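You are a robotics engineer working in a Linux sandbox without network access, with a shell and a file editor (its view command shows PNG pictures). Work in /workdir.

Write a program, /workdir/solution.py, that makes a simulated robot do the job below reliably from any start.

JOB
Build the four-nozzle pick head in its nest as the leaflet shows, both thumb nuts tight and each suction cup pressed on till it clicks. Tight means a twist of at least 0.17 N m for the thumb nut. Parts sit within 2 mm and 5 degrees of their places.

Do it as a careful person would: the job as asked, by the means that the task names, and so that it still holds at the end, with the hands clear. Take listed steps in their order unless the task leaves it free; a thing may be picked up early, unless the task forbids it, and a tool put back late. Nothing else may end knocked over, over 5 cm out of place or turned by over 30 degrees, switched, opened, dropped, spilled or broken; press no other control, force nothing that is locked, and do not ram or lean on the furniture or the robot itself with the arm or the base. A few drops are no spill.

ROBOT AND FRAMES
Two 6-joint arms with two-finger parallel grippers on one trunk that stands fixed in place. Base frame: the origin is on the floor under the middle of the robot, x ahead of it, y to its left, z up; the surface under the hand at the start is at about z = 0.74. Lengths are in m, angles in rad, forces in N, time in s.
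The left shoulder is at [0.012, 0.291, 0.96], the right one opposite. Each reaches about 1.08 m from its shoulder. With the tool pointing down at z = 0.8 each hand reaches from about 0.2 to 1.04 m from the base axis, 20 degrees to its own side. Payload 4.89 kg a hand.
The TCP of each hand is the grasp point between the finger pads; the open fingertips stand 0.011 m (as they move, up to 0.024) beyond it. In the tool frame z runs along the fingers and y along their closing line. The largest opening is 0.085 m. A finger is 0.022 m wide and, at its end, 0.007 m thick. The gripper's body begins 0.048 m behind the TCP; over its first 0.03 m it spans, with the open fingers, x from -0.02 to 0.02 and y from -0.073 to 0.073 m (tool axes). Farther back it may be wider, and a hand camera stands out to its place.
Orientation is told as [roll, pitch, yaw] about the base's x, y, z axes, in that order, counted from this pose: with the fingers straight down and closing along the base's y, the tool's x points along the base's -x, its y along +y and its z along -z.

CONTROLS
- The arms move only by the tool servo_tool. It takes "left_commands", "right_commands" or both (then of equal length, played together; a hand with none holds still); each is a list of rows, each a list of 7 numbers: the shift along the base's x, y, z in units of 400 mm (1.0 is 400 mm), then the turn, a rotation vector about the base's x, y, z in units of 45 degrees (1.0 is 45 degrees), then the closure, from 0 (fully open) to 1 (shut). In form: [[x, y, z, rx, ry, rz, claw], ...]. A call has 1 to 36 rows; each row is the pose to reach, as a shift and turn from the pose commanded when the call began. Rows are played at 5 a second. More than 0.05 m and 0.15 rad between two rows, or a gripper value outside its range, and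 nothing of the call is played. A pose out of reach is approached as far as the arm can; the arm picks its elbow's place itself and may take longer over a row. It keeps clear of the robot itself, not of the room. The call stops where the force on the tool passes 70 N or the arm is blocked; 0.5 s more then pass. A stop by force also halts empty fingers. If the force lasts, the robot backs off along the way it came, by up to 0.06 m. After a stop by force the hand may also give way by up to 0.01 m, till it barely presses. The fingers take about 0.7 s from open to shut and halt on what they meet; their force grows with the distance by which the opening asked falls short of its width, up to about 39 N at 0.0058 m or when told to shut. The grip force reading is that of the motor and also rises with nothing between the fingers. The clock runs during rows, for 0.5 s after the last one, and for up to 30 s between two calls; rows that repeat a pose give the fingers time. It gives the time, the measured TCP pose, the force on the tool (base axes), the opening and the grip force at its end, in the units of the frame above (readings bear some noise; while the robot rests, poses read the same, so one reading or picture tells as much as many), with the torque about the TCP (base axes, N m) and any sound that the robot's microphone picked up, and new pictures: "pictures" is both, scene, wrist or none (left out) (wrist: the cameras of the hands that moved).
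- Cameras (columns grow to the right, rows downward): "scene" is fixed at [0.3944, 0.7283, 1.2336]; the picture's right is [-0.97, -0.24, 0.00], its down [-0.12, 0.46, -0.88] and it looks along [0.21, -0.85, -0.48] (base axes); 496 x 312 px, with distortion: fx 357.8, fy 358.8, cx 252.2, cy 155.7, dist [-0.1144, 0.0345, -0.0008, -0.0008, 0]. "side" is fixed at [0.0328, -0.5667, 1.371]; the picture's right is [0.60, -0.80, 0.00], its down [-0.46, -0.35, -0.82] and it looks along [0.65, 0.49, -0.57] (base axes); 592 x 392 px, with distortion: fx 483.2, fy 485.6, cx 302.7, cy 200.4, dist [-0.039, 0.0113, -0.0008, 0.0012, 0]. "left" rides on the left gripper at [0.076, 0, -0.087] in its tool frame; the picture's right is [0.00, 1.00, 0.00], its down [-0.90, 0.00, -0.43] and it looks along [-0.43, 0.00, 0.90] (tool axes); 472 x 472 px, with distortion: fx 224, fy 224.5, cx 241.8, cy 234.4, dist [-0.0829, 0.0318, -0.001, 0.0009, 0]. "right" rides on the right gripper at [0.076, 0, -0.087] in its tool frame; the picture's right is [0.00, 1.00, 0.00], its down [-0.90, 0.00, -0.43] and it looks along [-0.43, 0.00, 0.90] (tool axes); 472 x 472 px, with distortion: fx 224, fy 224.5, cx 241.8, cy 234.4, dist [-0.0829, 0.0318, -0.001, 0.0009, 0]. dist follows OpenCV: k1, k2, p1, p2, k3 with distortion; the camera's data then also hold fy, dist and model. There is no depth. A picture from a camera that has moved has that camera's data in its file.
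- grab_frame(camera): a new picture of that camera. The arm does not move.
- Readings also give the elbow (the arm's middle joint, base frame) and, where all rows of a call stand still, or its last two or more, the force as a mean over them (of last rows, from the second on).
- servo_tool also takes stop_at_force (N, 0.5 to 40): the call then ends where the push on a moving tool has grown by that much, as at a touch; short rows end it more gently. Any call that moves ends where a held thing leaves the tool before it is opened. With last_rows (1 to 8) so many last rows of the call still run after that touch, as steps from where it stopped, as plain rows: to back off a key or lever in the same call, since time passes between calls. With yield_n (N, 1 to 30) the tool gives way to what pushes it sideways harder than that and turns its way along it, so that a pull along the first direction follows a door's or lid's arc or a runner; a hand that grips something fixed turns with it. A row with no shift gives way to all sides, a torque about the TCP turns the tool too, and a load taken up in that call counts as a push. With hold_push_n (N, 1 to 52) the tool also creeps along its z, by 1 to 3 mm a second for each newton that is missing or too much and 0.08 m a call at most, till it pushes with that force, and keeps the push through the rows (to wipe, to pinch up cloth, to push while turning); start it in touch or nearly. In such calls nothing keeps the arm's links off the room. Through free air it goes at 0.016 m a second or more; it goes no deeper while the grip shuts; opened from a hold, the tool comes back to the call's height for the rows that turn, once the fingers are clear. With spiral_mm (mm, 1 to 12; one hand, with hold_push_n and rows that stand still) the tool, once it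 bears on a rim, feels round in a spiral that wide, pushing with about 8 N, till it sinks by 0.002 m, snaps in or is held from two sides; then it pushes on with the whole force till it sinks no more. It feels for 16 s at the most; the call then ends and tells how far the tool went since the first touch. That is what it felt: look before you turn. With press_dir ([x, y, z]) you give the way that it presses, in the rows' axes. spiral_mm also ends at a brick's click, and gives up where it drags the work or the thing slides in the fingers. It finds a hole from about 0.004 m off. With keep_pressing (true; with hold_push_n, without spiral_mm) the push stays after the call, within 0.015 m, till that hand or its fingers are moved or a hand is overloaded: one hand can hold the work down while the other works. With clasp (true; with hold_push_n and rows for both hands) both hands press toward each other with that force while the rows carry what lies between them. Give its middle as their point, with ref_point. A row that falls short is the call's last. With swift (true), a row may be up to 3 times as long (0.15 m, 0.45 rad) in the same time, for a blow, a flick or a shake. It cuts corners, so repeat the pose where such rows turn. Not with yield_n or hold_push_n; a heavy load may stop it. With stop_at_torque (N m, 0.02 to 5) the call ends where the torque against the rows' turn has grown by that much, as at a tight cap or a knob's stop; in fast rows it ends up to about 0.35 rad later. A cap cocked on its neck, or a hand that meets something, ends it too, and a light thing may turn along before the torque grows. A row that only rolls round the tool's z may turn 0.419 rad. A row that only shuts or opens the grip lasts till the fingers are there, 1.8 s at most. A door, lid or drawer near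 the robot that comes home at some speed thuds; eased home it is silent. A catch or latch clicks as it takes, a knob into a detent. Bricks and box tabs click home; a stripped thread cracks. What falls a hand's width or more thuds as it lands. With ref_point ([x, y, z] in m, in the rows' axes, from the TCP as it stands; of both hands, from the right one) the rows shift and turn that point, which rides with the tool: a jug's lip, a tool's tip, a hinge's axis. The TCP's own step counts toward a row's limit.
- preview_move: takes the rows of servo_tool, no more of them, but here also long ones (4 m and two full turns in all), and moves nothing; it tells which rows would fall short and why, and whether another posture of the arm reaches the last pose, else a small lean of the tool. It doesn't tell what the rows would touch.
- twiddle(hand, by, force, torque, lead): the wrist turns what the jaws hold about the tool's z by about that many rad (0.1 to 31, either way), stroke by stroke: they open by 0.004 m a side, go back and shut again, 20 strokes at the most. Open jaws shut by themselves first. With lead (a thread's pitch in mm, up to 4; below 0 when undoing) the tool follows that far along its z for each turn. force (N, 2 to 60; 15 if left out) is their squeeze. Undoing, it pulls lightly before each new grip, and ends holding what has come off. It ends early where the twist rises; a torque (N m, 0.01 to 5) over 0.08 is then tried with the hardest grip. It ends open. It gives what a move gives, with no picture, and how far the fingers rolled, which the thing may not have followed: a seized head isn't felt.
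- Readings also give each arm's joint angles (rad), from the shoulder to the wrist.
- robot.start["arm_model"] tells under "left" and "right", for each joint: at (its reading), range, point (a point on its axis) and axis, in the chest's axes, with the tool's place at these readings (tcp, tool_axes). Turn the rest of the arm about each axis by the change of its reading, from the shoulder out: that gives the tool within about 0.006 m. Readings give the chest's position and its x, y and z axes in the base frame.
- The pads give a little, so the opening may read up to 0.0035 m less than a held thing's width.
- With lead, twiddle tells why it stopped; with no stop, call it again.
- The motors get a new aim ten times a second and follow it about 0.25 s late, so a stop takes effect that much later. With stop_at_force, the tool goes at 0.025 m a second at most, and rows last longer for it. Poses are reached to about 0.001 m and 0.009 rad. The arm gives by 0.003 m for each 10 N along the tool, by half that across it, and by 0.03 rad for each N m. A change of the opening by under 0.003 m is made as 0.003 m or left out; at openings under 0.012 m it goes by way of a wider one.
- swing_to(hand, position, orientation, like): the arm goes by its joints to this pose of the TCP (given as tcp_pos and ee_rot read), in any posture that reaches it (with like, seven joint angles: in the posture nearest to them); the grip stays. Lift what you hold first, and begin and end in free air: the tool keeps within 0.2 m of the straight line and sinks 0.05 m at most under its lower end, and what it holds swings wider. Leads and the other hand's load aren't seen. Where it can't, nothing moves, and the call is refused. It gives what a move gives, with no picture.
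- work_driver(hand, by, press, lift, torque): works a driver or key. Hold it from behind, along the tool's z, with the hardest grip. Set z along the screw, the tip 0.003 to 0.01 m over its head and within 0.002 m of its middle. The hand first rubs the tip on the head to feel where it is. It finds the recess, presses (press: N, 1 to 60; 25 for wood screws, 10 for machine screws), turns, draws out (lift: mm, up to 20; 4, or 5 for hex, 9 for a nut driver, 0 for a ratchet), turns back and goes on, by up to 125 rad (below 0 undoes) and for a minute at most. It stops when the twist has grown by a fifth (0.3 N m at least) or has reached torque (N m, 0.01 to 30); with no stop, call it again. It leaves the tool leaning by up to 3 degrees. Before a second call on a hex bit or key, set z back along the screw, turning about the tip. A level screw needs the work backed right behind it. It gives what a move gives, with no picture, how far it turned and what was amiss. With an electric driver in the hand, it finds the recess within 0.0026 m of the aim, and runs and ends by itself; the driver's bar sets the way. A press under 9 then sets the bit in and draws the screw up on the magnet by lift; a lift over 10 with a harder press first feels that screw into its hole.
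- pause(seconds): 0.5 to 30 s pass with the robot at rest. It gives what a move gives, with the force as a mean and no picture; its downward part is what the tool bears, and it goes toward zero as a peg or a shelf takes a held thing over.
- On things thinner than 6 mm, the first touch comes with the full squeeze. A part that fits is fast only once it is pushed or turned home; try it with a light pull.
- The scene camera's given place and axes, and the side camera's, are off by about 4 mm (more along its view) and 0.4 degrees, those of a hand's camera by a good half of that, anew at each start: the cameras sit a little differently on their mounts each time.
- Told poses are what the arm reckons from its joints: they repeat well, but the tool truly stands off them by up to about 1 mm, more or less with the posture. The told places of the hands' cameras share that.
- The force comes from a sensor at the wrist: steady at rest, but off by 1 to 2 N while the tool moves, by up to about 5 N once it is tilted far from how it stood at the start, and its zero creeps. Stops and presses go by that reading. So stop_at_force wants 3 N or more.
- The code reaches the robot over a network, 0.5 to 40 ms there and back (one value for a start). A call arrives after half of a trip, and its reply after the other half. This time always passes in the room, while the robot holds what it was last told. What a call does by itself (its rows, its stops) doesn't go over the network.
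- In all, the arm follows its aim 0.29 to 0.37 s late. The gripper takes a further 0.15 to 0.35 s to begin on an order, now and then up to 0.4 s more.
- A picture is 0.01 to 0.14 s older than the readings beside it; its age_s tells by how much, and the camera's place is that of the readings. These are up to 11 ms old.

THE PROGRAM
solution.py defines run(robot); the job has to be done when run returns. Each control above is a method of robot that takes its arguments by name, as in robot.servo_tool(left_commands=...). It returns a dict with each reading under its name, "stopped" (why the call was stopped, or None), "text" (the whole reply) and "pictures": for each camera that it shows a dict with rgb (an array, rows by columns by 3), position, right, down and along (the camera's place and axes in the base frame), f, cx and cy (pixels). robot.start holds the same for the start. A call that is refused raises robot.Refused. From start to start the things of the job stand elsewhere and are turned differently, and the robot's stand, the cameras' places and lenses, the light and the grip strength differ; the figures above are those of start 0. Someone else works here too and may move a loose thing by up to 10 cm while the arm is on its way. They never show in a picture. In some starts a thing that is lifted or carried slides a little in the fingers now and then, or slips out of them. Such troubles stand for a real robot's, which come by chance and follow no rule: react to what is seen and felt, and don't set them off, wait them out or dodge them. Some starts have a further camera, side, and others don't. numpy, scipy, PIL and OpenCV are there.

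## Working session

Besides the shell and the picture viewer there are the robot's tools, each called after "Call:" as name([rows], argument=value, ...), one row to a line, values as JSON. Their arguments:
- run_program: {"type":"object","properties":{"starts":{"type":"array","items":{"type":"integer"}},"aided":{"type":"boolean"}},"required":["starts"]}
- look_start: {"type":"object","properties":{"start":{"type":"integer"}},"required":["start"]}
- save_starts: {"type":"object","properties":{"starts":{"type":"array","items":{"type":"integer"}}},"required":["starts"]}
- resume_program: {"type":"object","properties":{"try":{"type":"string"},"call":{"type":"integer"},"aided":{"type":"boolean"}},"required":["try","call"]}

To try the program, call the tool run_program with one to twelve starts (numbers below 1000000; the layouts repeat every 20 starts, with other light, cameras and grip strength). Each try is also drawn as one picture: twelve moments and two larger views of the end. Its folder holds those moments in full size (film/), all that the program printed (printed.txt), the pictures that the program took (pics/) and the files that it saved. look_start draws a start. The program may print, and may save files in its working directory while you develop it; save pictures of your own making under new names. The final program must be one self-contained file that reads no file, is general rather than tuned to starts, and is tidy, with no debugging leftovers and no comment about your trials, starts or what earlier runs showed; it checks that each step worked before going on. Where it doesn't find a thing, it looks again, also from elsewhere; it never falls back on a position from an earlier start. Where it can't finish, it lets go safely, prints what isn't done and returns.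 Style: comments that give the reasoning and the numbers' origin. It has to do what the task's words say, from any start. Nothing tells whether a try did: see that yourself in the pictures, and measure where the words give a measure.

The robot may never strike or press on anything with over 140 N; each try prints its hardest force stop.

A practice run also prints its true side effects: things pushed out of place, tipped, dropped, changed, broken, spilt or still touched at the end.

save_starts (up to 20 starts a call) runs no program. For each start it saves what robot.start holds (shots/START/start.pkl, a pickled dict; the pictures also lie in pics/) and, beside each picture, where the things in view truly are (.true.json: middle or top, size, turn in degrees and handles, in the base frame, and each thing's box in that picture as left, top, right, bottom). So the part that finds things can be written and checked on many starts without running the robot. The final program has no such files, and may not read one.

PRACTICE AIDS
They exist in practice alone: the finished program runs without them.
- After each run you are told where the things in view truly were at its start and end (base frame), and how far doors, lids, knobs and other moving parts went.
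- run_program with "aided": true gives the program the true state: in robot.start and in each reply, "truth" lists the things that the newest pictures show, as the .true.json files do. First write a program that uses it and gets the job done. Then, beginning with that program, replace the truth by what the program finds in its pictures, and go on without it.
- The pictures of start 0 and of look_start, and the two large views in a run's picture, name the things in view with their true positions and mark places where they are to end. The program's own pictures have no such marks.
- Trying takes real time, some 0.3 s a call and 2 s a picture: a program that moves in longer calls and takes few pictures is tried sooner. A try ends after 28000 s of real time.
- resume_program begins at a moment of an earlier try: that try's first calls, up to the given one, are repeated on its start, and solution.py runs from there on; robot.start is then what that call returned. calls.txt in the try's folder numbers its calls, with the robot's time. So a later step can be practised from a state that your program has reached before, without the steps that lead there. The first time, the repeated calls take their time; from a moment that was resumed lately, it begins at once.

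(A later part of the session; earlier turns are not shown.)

```bash
cd /workdir && cat src/00_head.py src/10_arm.py src/20_view.py
```

```text
"""Builds the four-nozzle pick head in its nest.

The hand cameras survey the bench. Colour gives candidates for the parts, and fitting their outlines
to the pictures gives their places; the same fit on the flat things calibrates cameras and arms.

The parts then go in as the leaflet orders them: block, bushes, shafts, sleeves, bar, thumb nuts, cups.
Each is seen again just before it is taken, lowered by touch, and checked: by a picture, by the nut's
torque or by the cup's snap. A part that lies, has slipped or has been moved is searched for, stood up
on a free place if need be, and fitted from there.
"""

import contextlib
import functools
import itertools
import re

import cv2
import numpy as np
from scipy import ndimage
from scipy.optimize import least_squares
from scipy.spatial.transform import Rotation

# ---------------------------------------------------------------- arm and gripper

TOOL_DOWN = np.diag([-1.0, 1.0, -1.0])      # the tool's axes at zero roll, pitch and yaw
UP = np.array([0.0, 0.0, 1.0])
FULL_GAP = 0.0853

# Link lengths, from robot.start["arm_model"] turned back to zero readings.
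SIDE_OFFSET, UPPER_ARM, FOREARM, WRIST_LINK, HAND_LENGTH = 0.134, 0.425, 0.392, 0.100, 0.242


class Setback(Exception):
    """A step did not work out; whoever catches this looks again and tries anew."""


class Stuck(Exception):
    """Trying anew would do harm."""


def unit(v):
    return v / np.maximum(np.linalg.norm(v, axis=-1, keepdims=True), 1e-12)


def cross(a, b):
    return np.array([a[1] * b[2] - a[2] * b[1], a[2] * b[0] - a[0] * b[2], a[0] * b[1] - a[1] * b[0]])


def wrap(angle, period=2 * np.pi):
    return (angle + period / 2) % period - period / 2


def turn(rotvec):
    return cv2.Rodrigues(np.asarray(rotvec, float))[0]


def heading(angle):
    return np.array([np.cos(angle), np.sin(angle), 0.0])


def swing_onto(a, b):
    """The shortest turn, as a rotation vector, that takes direction a to direction b."""
    normal = cross(a, b)
    return unit(normal) * np.arctan2(np.linalg.norm(normal), a @ b)


def tool_axes(yaw, tilt=0.0):
    """The tool turned by yaw and leaning about its closing line; tilt > 0 lifts the camera."""
    return turn(UP * yaw) @ turn([0.0, tilt, 0.0]) @ TOOL_DOWN


def tip_reach(gap):
    """How far the fingertips stand beyond the TCP: they swing on 57.5 mm parallel links,
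    from 11 mm when open to 24 mm when shut."""
    return np.sqrt(0.0575 ** 2 - (gap / 2 - 0.0057) ** 2) - 0.0333


def hand_boxes(gap):
    """The hand's outline as boxes (x from, x to, y from, y to, z from, z to) in the tool frame:
    pads, their backing, knuckles and links, then body, flange, connector box and camera."""
    half, tip = gap / 2, tip_reach(gap)
    finger = [(-0.011, 0.011, half, half + 0.008, tip - 0.038, tip),
              (-0.008, 0.008, half + 0.008, half + 0.013, tip - 0.038, tip - 0.006),
              (-0.014, 0.014, half, half + 0.022, tip - 0.050, tip - 0.038),
              (-0.020, 0.020, half / 2, half + 0.033, tip - 0.075, tip - 0.044),
              (-0.020, 0.020, 0.0, 0.055 + half / 2, -0.095, -0.048)]
    mirrored = [(a, b, -d, -c, e, f) for a, b, c, d, e, f in finger]
    return np.array(finger + mirrored + [(-0.038, 0.038, -0.038, 0.038, -0.200, -0.100),
                                         (-0.056, -0.030, -0.018, 0.018, -0.125, -0.082),
                                         (0.062, 0.100, -0.016, 0.016, -0.120, -0.084)])


class Link:
    """The connection to the robot; it keeps the newest readings for both arms."""

    def __init__(self, robot):
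        self.robot, self.reply = robot, robot.start

    def call(self, control, **arguments):
        reply = getattr(self.robot, control)(**arguments)
        if "clock" in reply:
            self.reply = reply
        return reply

    def heard(self, *sounds):
        """Whether the microphone picked up one of these sounds in the last call."""
        return any(sound in line for line in re.findall(r"heard: (.*)", self.reply["text"]) for sound in sounds)


class Arm:
    """One arm. Its poses are in the work frame: the told pose plus `offset`, which the
    calibration finds so that both arms agree on where the bench and the nest are."""

    def __init__(self, link, side):
        start = link.robot.start
        self.link, self.side = link, side
        self.sign = 1.0 if side == "left" else -1.0
        self.base = np.add(start["chest position"], start["arm_model"][side]["point"][0])
        self.offset = np.zeros(3)
        self.mount = np.zeros(6)            # the camera's turn and shift from its told place
        self.camera_bias = []               # told camera place less the one the told TCP implies
        self.take_over()

    def read(self, name):
        return np.array(self.link.reply[f"{self.side}_{name}"], float)

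    pos = property(lambda self: self.read("tcp_pos") + self.offset)
    axes = property(lambda self: Rotation.from_euler("xyz", self.read("ee_rot")).as_matrix() @ TOOL_DOWN)
    gap = property(lambda self: float(self.read("finger_gap")))
    force = property(lambda self: self.read("contact_force"))
    aim = property(lambda self: (self.told_aim + self.offset, self.aim_axes))

    def posture(self, pos, axes):
        """Elbow-up inverse kinematics: spare reach, the last joint's angle, the elbow, the first
        wrist joint, the wrist's centre and the direction of the parallel joint axes."""
        wrist = pos - HAND_LENGTH * axes[:, 2]
        w = wrist - self.base
        swing = np.arctan2(w[1], w[0]) + np.arcsin(self.sign * SIDE_OFFSET / max(np.hypot(w[0], w[1]), 0.14))
        out, across = heading(swing), heading(swing + np.pi / 2)
        link = unit(cross(axes[:, 2], across))
        w = w - WRIST_LINK * link
        far, high = w @ out, w[2]
        span = np.hypot(far, high)
        bend = np.arccos(np.clip((span ** 2 - UPPER_ARM ** 2 - FOREARM ** 2) / (2 * UPPER_ARM * FOREARM), -1, 1))
        lean = np.arctan2(far, high) - np.arctan2(FOREARM * np.sin(bend), UPPER_ARM + FOREARM * np.cos(bend))
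        elbow = self.base + UPPER_ARM * (np.sin(lean) * out + np.cos(lean) * UP)
        roll = np.arctan2(cross(axes[:, 0], link) @ axes[:, 2], -link @ axes[:, 0])
        spare = min(UPPER_ARM + FOREARM - span, span - 0.2)
        return spare, roll, elbow, self.base + far * out + high * UP, wrist, across

    def reaches(self, pos, axes, spare=0.004):
        """The last joint ends at 3.05 rad; 2.85 leaves room for corrections."""
        left, roll = self.posture(pos, axes)[:2]
        return left > spare and abs(roll) < 2.85

    # Rows count from the commanded pose, which is not told. The joints stick and slip by about
    # 0.5 mm round it, so it is reckoned from the rows sent, and readings only mend it on average.

    def take_over(self):
        """Goes on from how hand and fingers stand, after a control that moved them by itself."""
        self.closure = float(np.clip(1 - self.gap / FULL_GAP, 0, 1))
        self.lose_track()

    def lose_track(self, turned=True):
        self.told_aim, self.sightings = self.read("tcp_pos"), 0
        if turned:
            self.aim_axes = self.axes

    def arrived(self, pose, free):
        self.told_aim, self.aim_axes = pose[0] - self.offset, pose[1]
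        if free:
            miss = self.read("tcp_pos") - self.told_aim
            twist = Rotation.from_matrix(self.axes @ self.aim_axes.T).as_rotvec()
            if np.linalg.norm(miss) > 0.0025 or np.linalg.norm(twist) > 0.02:
                self.sightings = 0
            self.sightings += 1
            share = max(1 / self.sightings, 0.15)
            self.told_aim = self.told_aim + share * miss
            self.aim_axes = turn(twist * (share if np.linalg.norm(twist) > 0.012 else 0.1)) @ self.aim_axes

    def line(self, start, end, speed=1.0, count=None):
        """Poses along an eased straight line. The wrist rolls the way that stays inside its range."""
        swing = swing_onto(start[1][:, 2], end[1][:, 2])
        spin = Rotation.from_matrix((turn(swing) @ start[1]).T @ end[1]).as_rotvec()[2]
        spin += 2 * np.pi * np.round((self.posture(*end)[1] - self.posture(*start)[1] - spin) / (2 * np.pi))
        # The easing peaks at 1.25 times the mean step; rows may be 0.05 m and 0.15 rad apart.
        need = max(np.linalg.norm(end[0] - start[0]) / 0.038, np.hypot(np.linalg.norm(swing), spin) / 0.115)
        count = count or max(1, int(np.ceil(need / speed)))
        s = np.arange(1, count + 1) / count
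        s = s - 0.25 * np.sin(2 * np.pi * s) / (2 * np.pi)
        return [(start[0] + k * (end[0] - start[0]), turn(k * swing) @ start[1] @ turn(UP * k * spin)) for k in s]

    def split(self, start, end):
        """One step as one row, or as several where it is too long for one."""
        angle = np.linalg.norm(cv2.Rodrigues(end[1] @ start[1].T)[0])
        return [end] if np.linalg.norm(end[0] - start[0]) < 0.049 and angle < 0.147 else self.line(start, end)

    def rows(self, poses):
        pos, axes = self.aim
        return {f"{self.side}_commands": [
            [*map(float, (p - pos) / 0.4),
             *map(float, Rotation.from_matrix(a @ axes.T).as_rotvec() / (np.pi / 4)), self.closure]
            for p, a in poses]}

    def play(self, poses, free=True, **options):
        """Plays poses, 20 rows a call so that none turns by half a turn. Returns why it stopped.
        `free` says that the move ends in free air."""
        poses = [pose for a, b in zip([self.aim] + poses, poses) for pose in self.split(a, b)]
        for i in range(0, len(poses), 20):
            part = poses[i:i + 20]
            turning = not np.allclose(part[-1][1], self.aim_axes, atol=0.01)
            stopped = self.link.call("servo_tool", **self.rows(part), **options)["stopped"]
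            if stopped or "hold_push_n" in options:
                self.lose_track(turning)
                return stopped
            self.arrived(part[-1], free)
        return None

    def move(self, pos=None, axes=None, speed=1.0, **options):
        end = (self.aim[0] if pos is None else np.asarray(pos, float), self.aim_axes if axes is None else axes)
        return self.play(self.line(self.aim, end, speed), **options)

    def shift(self, by, speed=1.0, **options):
        return self.move(self.aim[0] + by, None, speed, **options)

    def stay(self, rows=1, **options):
        return self.play([self.aim] * rows, free=False, **options)

    def set_gap(self, gap):
        self.closure = float(np.clip(1 - gap / FULL_GAP, 0, 1))
        self.stay()


def move_both(arms, ends):
    """Both hands at once, for the survey."""
    count = max(len(arm.line(arm.aim, end)) for arm, end in zip(arms, ends))
    lines = [arm.line(arm.aim, end, count=count) for arm, end in zip(arms, ends)]
    for i in range(0, count, 20):
        rows = {}
        for arm, line in zip(arms, lines):
            rows.update(arm.rows(line[i:i + 20]))
        stopped = arms[0].link.call("servo_tool", **rows)["stopped"]
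        for arm, line in zip(arms, lines):
            arm.lose_track() if stopped else arm.arrived(line[i:i + 20][-1], True)
        if stopped:
            return


# ---------------------------------------------------------------- pictures

BENCH = 0.740
CAMERA_PLACE = np.array([0.0756, 0.0, -0.0868])     # in the tool frame
CAMERA_AXES = np.array([[0.0, -0.9029, -0.4299], [1.0, 0.0, 0.0], [0.0, -0.4299, 0.9029]])  # right, down, along
BOX_CORNERS = np.array([[i, j, k] for i in (0, 1) for j in (2, 3) for k in (4, 5)])


def ramp(x, low, high):
    return np.clip((x - low) / (high - low), 0, 1)


def sample(image, uv, outside=0.0):
    """Bilinear values of an image at pixel places of any shape."""
    flat = np.asarray(uv, np.float32).reshape(-1, 2)
    grid = np.resize(flat, (len(flat) // 256 + 1, 256, 2))
    values = cv2.remap(image, grid, None, cv2.INTER_LINEAR, borderValue=(outside,) * 3)
    return values.reshape(-1, *image.shape[2:])[:len(flat)].reshape(uv.shape[:-1] + image.shape[2:])


def fill_hull(image, uv, value=1):
    hull = cv2.convexHull(np.round(np.clip(uv, -5000, 5000) * 16).astype(np.int32))
    cv2.fillConvexPoly(image, hull, value, cv2.LINE_8, 4)


class View:
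    """One picture of a hand camera, with its geometry and its colours relative to the bench."""

    def __init__(self, arm, picture):
        self.arm, self.gap = arm, arm.gap
        self.rgb = np.ascontiguousarray(picture["rgb"], np.uint8)
        self.focal = np.array([picture["f"], picture.get("fy", picture["f"])], float)
        self.middle = np.array([picture["cx"], picture["cy"]], float)
        self.dist = np.array(picture.get("dist", np.zeros(5)), float)
        self.told_axes = Rotation.from_matrix(np.array([picture[k] for k in ("right", "down", "along")]).T).as_matrix()
        # The told camera places carry one steady shift against the told TCP, which is taken out.
        self.told_place = np.array(picture["position"], float)
        self.tool_axes = self.told_axes @ CAMERA_AXES.T
        arm.camera_bias.append(self.told_place - self.tool_axes @ CAMERA_PLACE - arm.read("tcp_pos"))
        self.refresh()
        self.clear = self.beside_hand()
        self.read_colours()

    def refresh(self):
        """Applies the arm's present calibration."""
        arm = self.arm
        told = self.told_place - np.mean(arm.camera_bias[:16], axis=0) + arm.offset
        self.tool_pos = told - self.tool_axes @ CAMERA_PLACE
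        self.axes = self.told_axes @ turn(arm.mount[:3])
        self.place = told + self.tool_axes @ arm.mount[3:]

    def project(self, points):
        """Pixel places; points behind the lens or far outside its field land far off the picture."""
        p = (points - self.place) @ self.axes
        depth = np.maximum(p[..., 2], 1e-3)
        x, y = np.clip(p[..., 0] / depth, -3, 3), np.clip(p[..., 1] / depth, -3, 3)
        k1, k2, p1, p2, _ = self.dist
        r2 = x * x + y * y
        k = 1 + r2 * (k1 + k2 * r2)
        bent = np.stack([x * k + 2 * p1 * x * y + p2 * (r2 + 2 * x * x),
                         y * k + p1 * (r2 + 2 * y * y) + 2 * p2 * x * y], -1)
        return bent * self.focal + self.middle

    def normals(self, points, out, up):
        """Outward normals, in the picture, of edges that run square to `out` and `up`."""
        uv = self.project(points)
        normals = unit(self.project(points + 1e-4 * np.cross(up, out)) - uv)[:, ::-1] * [1, -1]
        return normals * np.sign(np.sum((self.project(points + 1e-4 * out) - uv) * normals, 1))[:, None]

    def scale(self, point):
        """Pixels per metre at a point."""
        return self.focal[0] / max((point - self.place) @ self.axes[:, 2], 0.01)

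    def sees(self, points):
        return sample(self.clear, self.project(np.asarray(points, float))) > 0.99

    def beside_hand(self):
        """1 where the picture shows the room, 0 on the hand. The margin covers the camera's mount
        being unknown at first."""
        hand = np.zeros(self.rgb.shape[:2], np.uint8)
        for box in hand_boxes(self.gap)[:10]:
            fill_hull(hand, self.project(self.tool_pos + box[BOX_CORNERS] @ self.tool_axes.T))
        margin = 2 if self.arm.mount.any() else 10
        hand = cv2.dilate(hand, cv2.getStructuringElement(cv2.MORPH_ELLIPSE, (2 * margin + 1,) * 2))
        hand[[0, 1, -2, -1]] = hand[:, [0, 1, -2, -1]] = 1
        return (1 - hand).astype(np.float32)

    def read_colours(self):
        """Log ratios to the bench's light blue, which take out exposure and colour cast:
        `light` (green), `red` (red over green) and `blue` (blue over green)."""
        logs = np.log(cv2.GaussianBlur(self.rgb.astype(np.float32), (0, 0), 0.6) + 6)
        light, red, blue = logs[..., 1], logs[..., 0] - logs[..., 1], logs[..., 2] - logs[..., 1]
        bench = (self.clear > 0) & (blue - red > 0.17) & (blue - red < 0.65) & (blue > 0.02) & (light > np.log(60))
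        if bench.sum() < 2000:
            bench = self.clear > 0
        self.logs = np.dstack([c - np.median(c[bench]) for c in (light, red, blue)])


def look(arm):
    return View(arm, arm.link.call("grab_frame", camera=arm.side)["pictures"][arm.side])


def camera_at(place, yaw, tilt=0.0):
    """The tool pose that puts the camera at a place."""
    axes = tool_axes(yaw, tilt)
    return np.asarray(place, float) - axes @ CAMERA_PLACE, axes
```

```bash
cd /workdir && cat src/30_things.py src/40_fit.py
```

```text
# ---------------------------------------------------------------- the things and their shapes
# All sizes were measured by fitting outlines to calibrated pictures. Tables are in mm.

# Weights on (light, red, blue) that are higher on a thing than on what lies round it.
BRIGHT, DARK, PALE = (1.0, 0.0, 0.0), (-1.0, 0.0, 0.0), (0.6, 1.5, -1.5)
RED, BRASS, BLUE = (0.0, 0.9, 0.0), (0.0, 0.2, -1.5), (-0.25, -0.9, 0.9)
RUBBER = (-0.45, 1.8, -1.8)     # dark, and a little warmer than the nest's black
STEEL = (0.8, 1.5, -1.5)        # brighter than the nest and warmer than the bench

PITCHES = np.array([-39.0, -13.0, 13.0, 39.0]) / 1000       # nozzle places 1 to 4 along the block
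STUDS = np.array([-76.0, 76.0]) / 1000
RACK_HOLES = np.array([[x, 25.9, 4.0] for x in (-63, -21, 21, 63)]) / 1000
COLLAR = 0.027                                              # its middle, from a shaft's foot

# Round parts: tint, bore radius at the foot and at the top, convex pieces as (height, radius) rings.
ROUND = {
    "bush": (BRASS, (4.0, 4.0), [[(0.2, 7.8), (25.8, 7.8)]]),
    "sleeve": (RED, (3.3, 3.3), [[(0.2, 6.9), (33.8, 6.9)]]),
    "nut": (DARK, (3.0, 3.0), [[(0.2, 7.0), (4.0, 7.0)], [(4.2, 12.1), (14.0, 12.1)]]),
    "black cup": (RUBBER, (0.0, 0.0), [[(0.2, 6.3), (12.0, 6.3)], [(11.5, 6.0), (13.5, 7.6), (21.0, 9.9)]]),
    "blue cup": (BLUE, (0.0, 0.0), [[(0.2, 6.0), (10.0, 6.0), (11.5, 5.2)], [(10.0, 5.2), (15.5, 5.2)],
                                    [(15.0, 5.1), (20.0, 7.8), (21.0, 7.8)]]),
    "shaft": (STEEL, (0.0, 0.0), [[(0.2, 4.0), (8.0, 4.0), (16.0, 4.0), (24.0, 4.0)], [(22.0, 7.4), (32.0, 7.4)],
                                 [(30.0, 4.5), (43.0, 4.5), (57.5, 4.0), (65.8, 3.2)]]),
}
HEIGHT = {"bush": 0.026, "sleeve": 0.034, "nut": 0.014, "black cup": 0.021, "blue cup": 0.021, "shaft": 0.066,
          "block": 0.024, "bar": 0.008}
WIDTH = {"block": 0.034, "bar": 0.026}
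TINT = {"nest": DARK, "rack": PALE, "shaft rack": PALE, "block": PALE, "bar": BLUE,
        **{kind: row[0] for kind, row in ROUND.items()}}
SURE = 0.6          # pictures rate a part 0.6 to 0.95 where it is, and other shapes below 0.5
RING = np.array([heading(a) for a in np.arange(32) * np.pi / 16])


def rectangle(x0, x1, y0, y1, z, skip, tint, side=0):
    """Edge points about 7 mm apart, as rows: place, outward direction, tint, side. `side` says
    where the camera has to be for the edge to stand out: 1 inside, -1 outside, 0 anywhere."""
    corners = np.array([[x0, y0, z], [x1, y0, z], [x1, y1, z], [x0, y1, z]], float)
    rows = []
    for a, b in zip(corners, np.roll(corners, -1, 0)):
        length, along = np.linalg.norm(b - a), unit(b - a)
        for s in np.linspace(skip, length - skip, int(length / 7) + 2):
            rows.append([*(a + s * along) / 1000, *cross(along, UP), *tint, side])
    return rows


def circles(xs, y, z, radius, tint):
    return [[*np.array([x, y / 1000, z / 1000]) + out * radius / 1000, *out, *tint, 0] for x in xs for out in RING[::2]]


# Flat things: x along, z up from the foot. The nest's origin is the middle of its pocket, and its
# yellow label lies toward -y. A leaflet's origin is the middle of its lower edge.
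EDGES = {kind: np.array(rows) for kind, rows in {
    "nest": rectangle(-112, 112, -34, 30, 9.3, 8, DARK, 1) + rectangle(-86.3, 86.3, -17.5, 17.5, 16, 3, DARK, -1)
    + rectangle(-30.2, 30.2, -33.1, -25.8, 10.6, 1.5, BRASS),
    "block": rectangle(-86, 86, -17, 17, 24, 3, BRIGHT) + circles(PITCHES, 0, 24, 7.9, DARK),
    "bar": rectangle(-86, 86, -13, 13, 8, 5, BLUE, 1) + circles(PITCHES, 0, 8, 4.3, DARK)
    + circles(STUDS, 0, 8, 3.3, DARK),
    "rack": rectangle(-84, 84, -50, 50, 10, 8, PALE, 1),
    "shaft rack": rectangle(-84, 84, -50, 50, 18, 8, PALE, 1),
}.items()}

# Upright solids: middle x, y, half lengths, corner radius, top.
SOLIDS = {kind: np.array(rows, float) / 1000 for kind, rows in {
    "nest": [(0, -2, 108, 28, 4, 10), (0, 21.5, 94, 4, 0, 16), (0, -21.5, 94, 4, 0, 16), (90, 0, 4, 25, 0, 16),
             (-90, 0, 4, 25, 0, 16)] + [(x, y, 0, 0, 3.5, 13) for x in (-103, 103) for y in (-25, 21)],
    "block": [(0, 0, 86, 17, 0, 24), (0, 0, 93, 5, 0, 17), (-76, 0, 0, 0, 3, 74), (76, 0, 0, 0, 3, 74)],
    "bar": [(0, 0, 83, 10, 3, 8)],
    "rack": [(0, 0, 79, 45, 5, 10)] + [(x, y, 0, 0, 2.5, 15) for x in (-63, -21, 21, 63) for y in (-26, 26)],
    "shaft rack": [(0, 0, 79, 45, 5, 18)] + [(x, -26, 0, 0, 3.8, 23) for x in (-63, -21, 21, 63)],
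}.items()}


def distance_to(solids, points):
    """Distance from each point to the nearest solid, below zero inside. A solid is a row
    (x, y, yaw, half length, half width, corner radius, top) and reaches down to the bench."""
    if not len(solids):
        return np.full(points.shape[:-1], 1.0)
    if len(solids) > 1 and points.size * len(solids) > 3e5:     # one by one, to save memory
        return functools.reduce(np.minimum, (distance_to(solid[None], points) for solid in solids))
    x, y, yaw, half_length, half_width, radius, top = solids.T
    dx, dy = points[..., 0, None] - x, points[..., 1, None] - y
    a = np.abs(dx * np.cos(yaw) + dy * np.sin(yaw)) - half_length
    b = np.abs(dy * np.cos(yaw) - dx * np.sin(yaw)) - half_width
    beside = np.hypot(np.maximum(a, 0), np.maximum(b, 0)) + np.minimum(np.maximum(a, b), 0) - radius
    above = points[..., 2, None] - top
    return np.min(np.hypot(np.maximum(beside, 0), np.maximum(above, 0)) + np.minimum(np.maximum(beside, above), 0), -1)


def solids_near(things, point, radius):
    solids = np.vstack([np.zeros((0, 7))] + [thing.solids() for thing in things])
    reach = radius + np.hypot(solids[:, 3], solids[:, 4]) + solids[:, 5]
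    return solids[np.hypot(*(solids[:, :2] - point[:2]).T) < reach]


def along_axis(axis):
    return turn(swing_onto(UP, axis)) if axis[2] > -0.999 else np.diag([1.0, -1.0, -1.0])


class Thing:
    """A part or fixture: `pos` is the middle of its foot, and the z of `axes` points to its top."""

    def __init__(self, kind, pos, axes=np.eye(3), fitted=False, racked=False):
        self.kind, self.pos, self.axes = kind, np.array(pos, float), np.array(axes, float)
        self.round = kind in ROUND
        self.fitted = fitted                # built into the pick head
        self.racked = racked                # a shaft in a hole of its rack
        self.score = 0.0                    # how well the pictures bore it out
        self.views = []                     # close views of it where it now is

    yaw = property(lambda self: np.arctan2(self.axes[1, 0], self.axes[0, 0]))
    axis = property(lambda self: self.axes[:, 2])
    course = property(lambda self: np.arctan2(self.axis[1], self.axis[0]))      # where its top points, if it lies
    middle = property(lambda self: self.pos + self.axis * HEIGHT.get(self.kind, 0.02) / 2)
    standing = property(lambda self: self.axis[2] > 0.999)      # squarely enough to be fitted from there
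    upright = property(lambda self: self.axis[2] > 0.96)
    lying = property(lambda self: abs(self.axis[2]) < 0.96)
    on_side = property(lambda self: not self.round and abs(self.axes[2, 1]) > abs(self.axes[2, 2]))
    level = property(lambda self: abs(self.axis[2]) < 1e-4)

    @property
    def in_doubt(self):
        """Whether a small part needs a closer look before it is taken."""
        return self.round and not (self.views or self.racked) and (self.score < SURE or not self.upright)

    def copy(self, shift=0.0):
        twin = Thing(self.kind, self.pos + shift, self.axes, self.fitted, self.racked)
        twin.score = self.score
        return twin

    def flipped(self):
        """The part the other way round."""
        twin = self.copy(self.axis * HEIGHT[self.kind])
        twin.axes = self.axes * [1, -1, -1]
        return twin

    def over(self, place):
        """The part with its middle over a place and its lowest point as high as that."""
        return self.copy(place - np.append(self.middle[:2], self.foothold()[2]))

    def world(self, local):
        return self.pos + np.asarray(local) @ self.axes.T

    def local(self, points):
        return (points - self.pos) @ self.axes

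    def hulls(self, slimmer=0.0):
        """Points that span a part's convex pieces; the block's studs come after its body."""
        if self.round:
            return [self.world(np.vstack([h / 1000 * UP + (r / 1000 - slimmer) * RING for h, r in piece]))
                    for piece in ROUND[self.kind][2]]
        half, top = WIDTH[self.kind] / 2, HEIGHT[self.kind]
        body = [[x, y, z] for x in np.linspace(-0.086, 0.086, 27) for y in (-half, 0, half) for z in (0, top)]
        studs = [np.vstack([[x, 0, h] + 0.0024 * RING[::4] for h in (0.022, 0.074)]) for x in STUDS]
        return [self.world(piece) for piece in [body] + studs * (self.kind == "block")]

    def corners(self):
        """Points on a part's surface, to keep it clear of others."""
        return np.vstack(self.hulls())[::4 if self.round else 1]

    def foothold(self):
        """The middle of where a part touches the ground."""
        corners = np.vstack(self.hulls())
        return corners[corners[:, 2] < corners[:, 2].min() + 0.0004].mean(0) - UP * 0.0002 * self.round

    def solids(self):
        if self.round and not self.lying:
            return np.array([[*hull.mean(0)[:2], 0, 0, 0, np.hypot(*self.local(hull).T[:2]).max(), hull[:, 2].max()]
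                             for hull in self.hulls()])
        if not self.round and self.axis[2] > 0.9999:
            return np.array([[*self.world([x, y, 0])[:2], self.yaw, a, b, r, self.pos[2] + top]
                             for x, y, a, b, r, top in SOLIDS[self.kind]])
        yaw = self.course if self.round else self.yaw
        bounds = [(hull.min(0), hull.max(0)) for hull in (hull @ turn(UP * yaw) for hull in self.hulls())]
        return np.array([[*(turn(UP * yaw) @ (low + high))[:2] / 2, yaw, *(high - low)[:2] / 2, 0, high[2]]
                         for low, high in bounds])

    def silhouette(self, view, slimmer):
        """Points on the rim of a part as a view shows it, and their outward normals in the picture."""
        pieces = []
        for corners in self.hulls(slimmer):
            uv = view.project(corners)
            order = cv2.convexHull(uv.astype(np.float32), returnPoints=False)[:, 0]
            order = np.append(order, order[0])
            steps = np.diff(uv[order], axis=0)
            normals = unit(steps[:, ::-1] * [1, -1])
            run = np.append(0, np.cumsum(np.hypot(*steps.T)))
            at = np.interp(np.linspace(0, run[-1], 40, endpoint=False), run, np.arange(len(run)))
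            i, rest = at.astype(int), at[:, None] % 1
            pieces.append((corners[order[i]] * (1 - rest) + corners[order[i + 1]] * rest, normals[i],
                           uv[order[:-1]], normals))
        points, normals = [], []
        for piece in pieces:
            uv, keep = view.project(piece[0]), np.ones(40, bool)
            for other in pieces:
                if other is not piece:
                    keep &= np.max(np.sum((uv[:, None] - other[2]) * other[3], -1), 1) > -0.1
            points.append(piece[0][keep])
            normals.append(piece[1][keep])
        return np.vstack(points), np.vstack(normals)

    def outline(self, view):
        """The edges that a view should show: points, their outward normals in the picture, tints."""
        facing, tint = unit(view.place - self.middle) @ self.axis, TINT[self.kind]
        if self.round:
            bore = ROUND[self.kind][1][int(facing > 0)]
            depth = HEIGHT[self.kind] * 1000 - 0.5 if facing > 0 else 0.5
            rows = np.array(circles([0.0], 0, depth, bore, DARK))[:None if bore and abs(facing) > 0.55 else 0]
        else:
            rows = EDGES[self.kind]
            holes = (rows[:, 6:9] == DARK).all(1)
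            if not self.upright:
                rows = rows[holes & (facing > 0.55)]
            elif self.fitted and self.kind == "bar":        # studs and shafts fill them
                rows = rows[~holes]
        points, out = self.world(rows[:, :3]), rows[:, 3:6] @ self.axes.T
        keep = rows[:, 9] * np.sum((view.place - points) * out, 1) <= 0
        edges = [(points[keep], view.normals(points[keep], out[keep], self.axis), rows[keep, 6:9])]
        if self.round or not self.upright:
            # At its rim steel mirrors what is behind it, so it looks slimmer than it is.
            points, normals = self.silhouette(view, 0.0009 * (tint == STEEL and self.lying))
            edges.append((points, normals, np.tile(tint, (len(points), 1))))
        return tuple(np.vstack(column) for column in zip(*edges))


# ---------------------------------------------------------------- fitting outlines to pictures

def visible_outline(thing, view, others):
    """The outline less what the hand, the picture's border or the solids `others` hide."""
    points, normals, tints = thing.outline(view)
    keep = view.sees(points)
    if len(others) and keep.any():
        ways = unit(view.place - points)
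        length = np.clip((others[:, 6].max() - points[:, 2].min()) / max(ways[:, 2].min(), 0.1), 0.003, 0.12)
        rays = points[:, None] + ways[:, None] * np.arange(0.002, length, 0.004)[:, None]
        keep &= distance_to(others, rays).min(1) > -0.0005
    if thing.kind == "shaft" and not thing.lying:
        tints = tints * 0.0                 # it mirrors what it stands on and glints, so a step of either sign counts
    elif thing.kind == "shaft":
        tints = steel_against(sample(view.logs, view.project(points) + normals * 0.004 * view.scale(thing.middle)))
    return points[keep], normals[keep], tints[keep]


def steel_against(logs):
    """The tint of steel before a ground of these colours. The racks and the block outshine it; where
    they are in shade, or before brass, a step of either sign counts."""
    light, warm = logs[..., :1], logs[..., 1:2] - logs[..., 2:] > 0.15
    return np.where(warm & (light > -0.55), np.multiply(DARK, light > 0), STEEL)


def contrast(step, tints):
    """How much a step in the colour logs looks like going from the thing to its surroundings."""
    return np.where(tints.any(-1), np.sum(step * tints, -1), np.linalg.norm(step * [0.7, 1.5, 1.5], axis=-1))


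def find_edges(view, points, normals, tints, reach):
    """Looks `reach` pixels either way along each normal for the sharpest step in colour that has
    the right sign. Returns how far out it lies and whether there is one."""
    steps = np.arange(-np.ceil(2 * reach) - 2.5, np.ceil(2 * reach) + 3) / 2
    lines = view.project(points)[:, None] + steps[:, None] * normals[:, None]
    lines = lines + np.array([-0.8, 0, 0.8])[:, None, None, None] * (normals[:, ::-1] * [1, -1])[:, None]
    rgb, logs = sample(view.rgb, lines).mean(0), sample(view.logs, lines).mean(0)
    slope = np.linalg.norm(rgb[:, 3:] - rgb[:, :-3], axis=2)
    fall = contrast(logs[:, :-3] - logs[:, 3:], tints[:, None])
    places = (steps[3:] + steps[:-3]) / 2
    peak = (slope[:, 1:-1] >= slope[:, :-2]) & (slope[:, 1:-1] >= slope[:, 2:]) & (fall[:, 1:-1] > 0.05)
    merit = peak * np.sqrt(np.abs(slope * fall))[:, 1:-1] / (1 + (places[1:-1] / (reach + 1)) ** 2)
    k, i = np.arange(len(points)), merit.argmax(1) + 1
    a, b, c = slope[k, i - 1], slope[k, i], slope[k, i + 1]
    return places[i] + 0.25 * (a - c) / np.minimum(a - 2 * b + c, -1e-6), merit.max(1) > 0


def measure(thing, view, others, reach):
    """For the edges found: points, pixels per metre of their shift along x, y and z, and misses in
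    pixels."""
    points, normals, tints = visible_outline(thing, view, others)
    if not len(points):
        return points, points, np.zeros(0)
    miss, found = find_edges(view, points, normals, tints, reach)
    moved = view.project(points[:, None] + np.vstack([np.zeros(3), np.eye(3)]) * 1e-4)
    gain = np.sum((moved[:, 1:] - moved[:, :1]) * normals[:, None], 2) / 1e-4
    return points[found], gain[found], miss[found]


def solve(rows, misses, spread, start, scale):
    """Least squares with Cauchy weights; `spread` and `start` are each unknown's prior width and
    its present distance from the prior's middle."""
    step = np.zeros(len(spread))
    for _ in range(6):
        weighted = rows / (1 + ((misses - rows @ step) / scale) ** 2)[:, None]
        step = np.linalg.solve(weighted.T @ rows + np.diag(spread ** -2.0), weighted.T @ misses - start / spread ** 2)
    return step


def nudge(thing, step):
    """Shifts a thing by step[:3] and turns it about its middle by step[3:]."""
    middle, rotation = thing.middle, turn(step[3:])
    thing.pos = middle + step[:3] + rotation @ (thing.pos - middle)
    thing.axes = rotation @ thing.axes


FLAT = np.eye(6)[[0, 1, 5]] * [[0.01], [0.01], [0.2]]       # the ways a thing may move, and how far
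SLIDE = FLAT[:2]
RISE = np.eye(6)[[2]] * 0.005
FREE = np.eye(6) * [0.01, 0.01, 0.01, 0.2, 0.2, 0.2]


def refine(thing, views, others, ways, reaches=(3, 2, 1.5)):
    """Moves a thing along `ways` till its outline lies on the edges in the pictures."""
    for reach in reaches if views else ():
        found = [measure(thing, view, others, reach) for view in views]
        points, gain, miss = (np.concatenate([f[i] for f in found]) for i in range(3))
        if len(miss) < 8:
            break
        rows = np.hstack([gain, np.cross(points - thing.middle, gain)]) @ ways.T
        nudge(thing, solve(rows, miss, np.ones(len(ways)), 0, 0.3 + reach / 5) @ ways)
    return thing


def calibrate(arms, things, views, reaches):
    """Fits the flat things, both camera mounts and both arms' offsets together. The priors are the
    errors that the robot's description gives: 0.25 degrees and 2.5 mm a mount, 1 mm an arm."""
    spread = np.concatenate([np.repeat([0.004, 0.0025, 0.0005], 3)] * 2 + [np.ones(3 * len(things))])
    for reach in reaches:
        rows, misses = [], []
        for k, thing in enumerate(things):
            others = solids_near([t for t in things if t is not thing], thing.pos, 0.15)
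            for view in views:
                if np.linalg.norm(view.place - thing.pos) < 0.42:
                    points, gain, miss = measure(thing, view, others, reach)
                    row, a = np.zeros((len(miss), len(spread))), 9 * arms.index(view.arm)
                    row[:, a:a + 9] = -np.hstack([np.cross(points - view.place, gain) @ view.axes,
                                                  gain @ view.tool_axes, gain])
                    row[:, 18 + 3 * k:21 + 3 * k] = np.hstack([gain, np.cross(points - thing.middle, gain)]) @ FLAT.T
                    rows.append(row)
                    misses.append(miss)
        start = np.concatenate([np.append(arm.mount, arm.offset) for arm in arms] + [np.zeros(3 * len(things))])
        # The edges of one picture share its pose error, so the priors count threefold against them.
        step = solve(np.vstack(rows), np.concatenate(misses), spread / 3, start, 0.3 + reach / 5)
        for i, arm in enumerate(arms):
            arm.mount, arm.offset = arm.mount + step[9 * i:9 * i + 6], arm.offset + step[9 * i + 6:9 * i + 9]
        for k, thing in enumerate(things):
            nudge(thing, step[18 + 3 * k:21 + 3 * k] @ FLAT)
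        for view in views:
            view.refresh()
```

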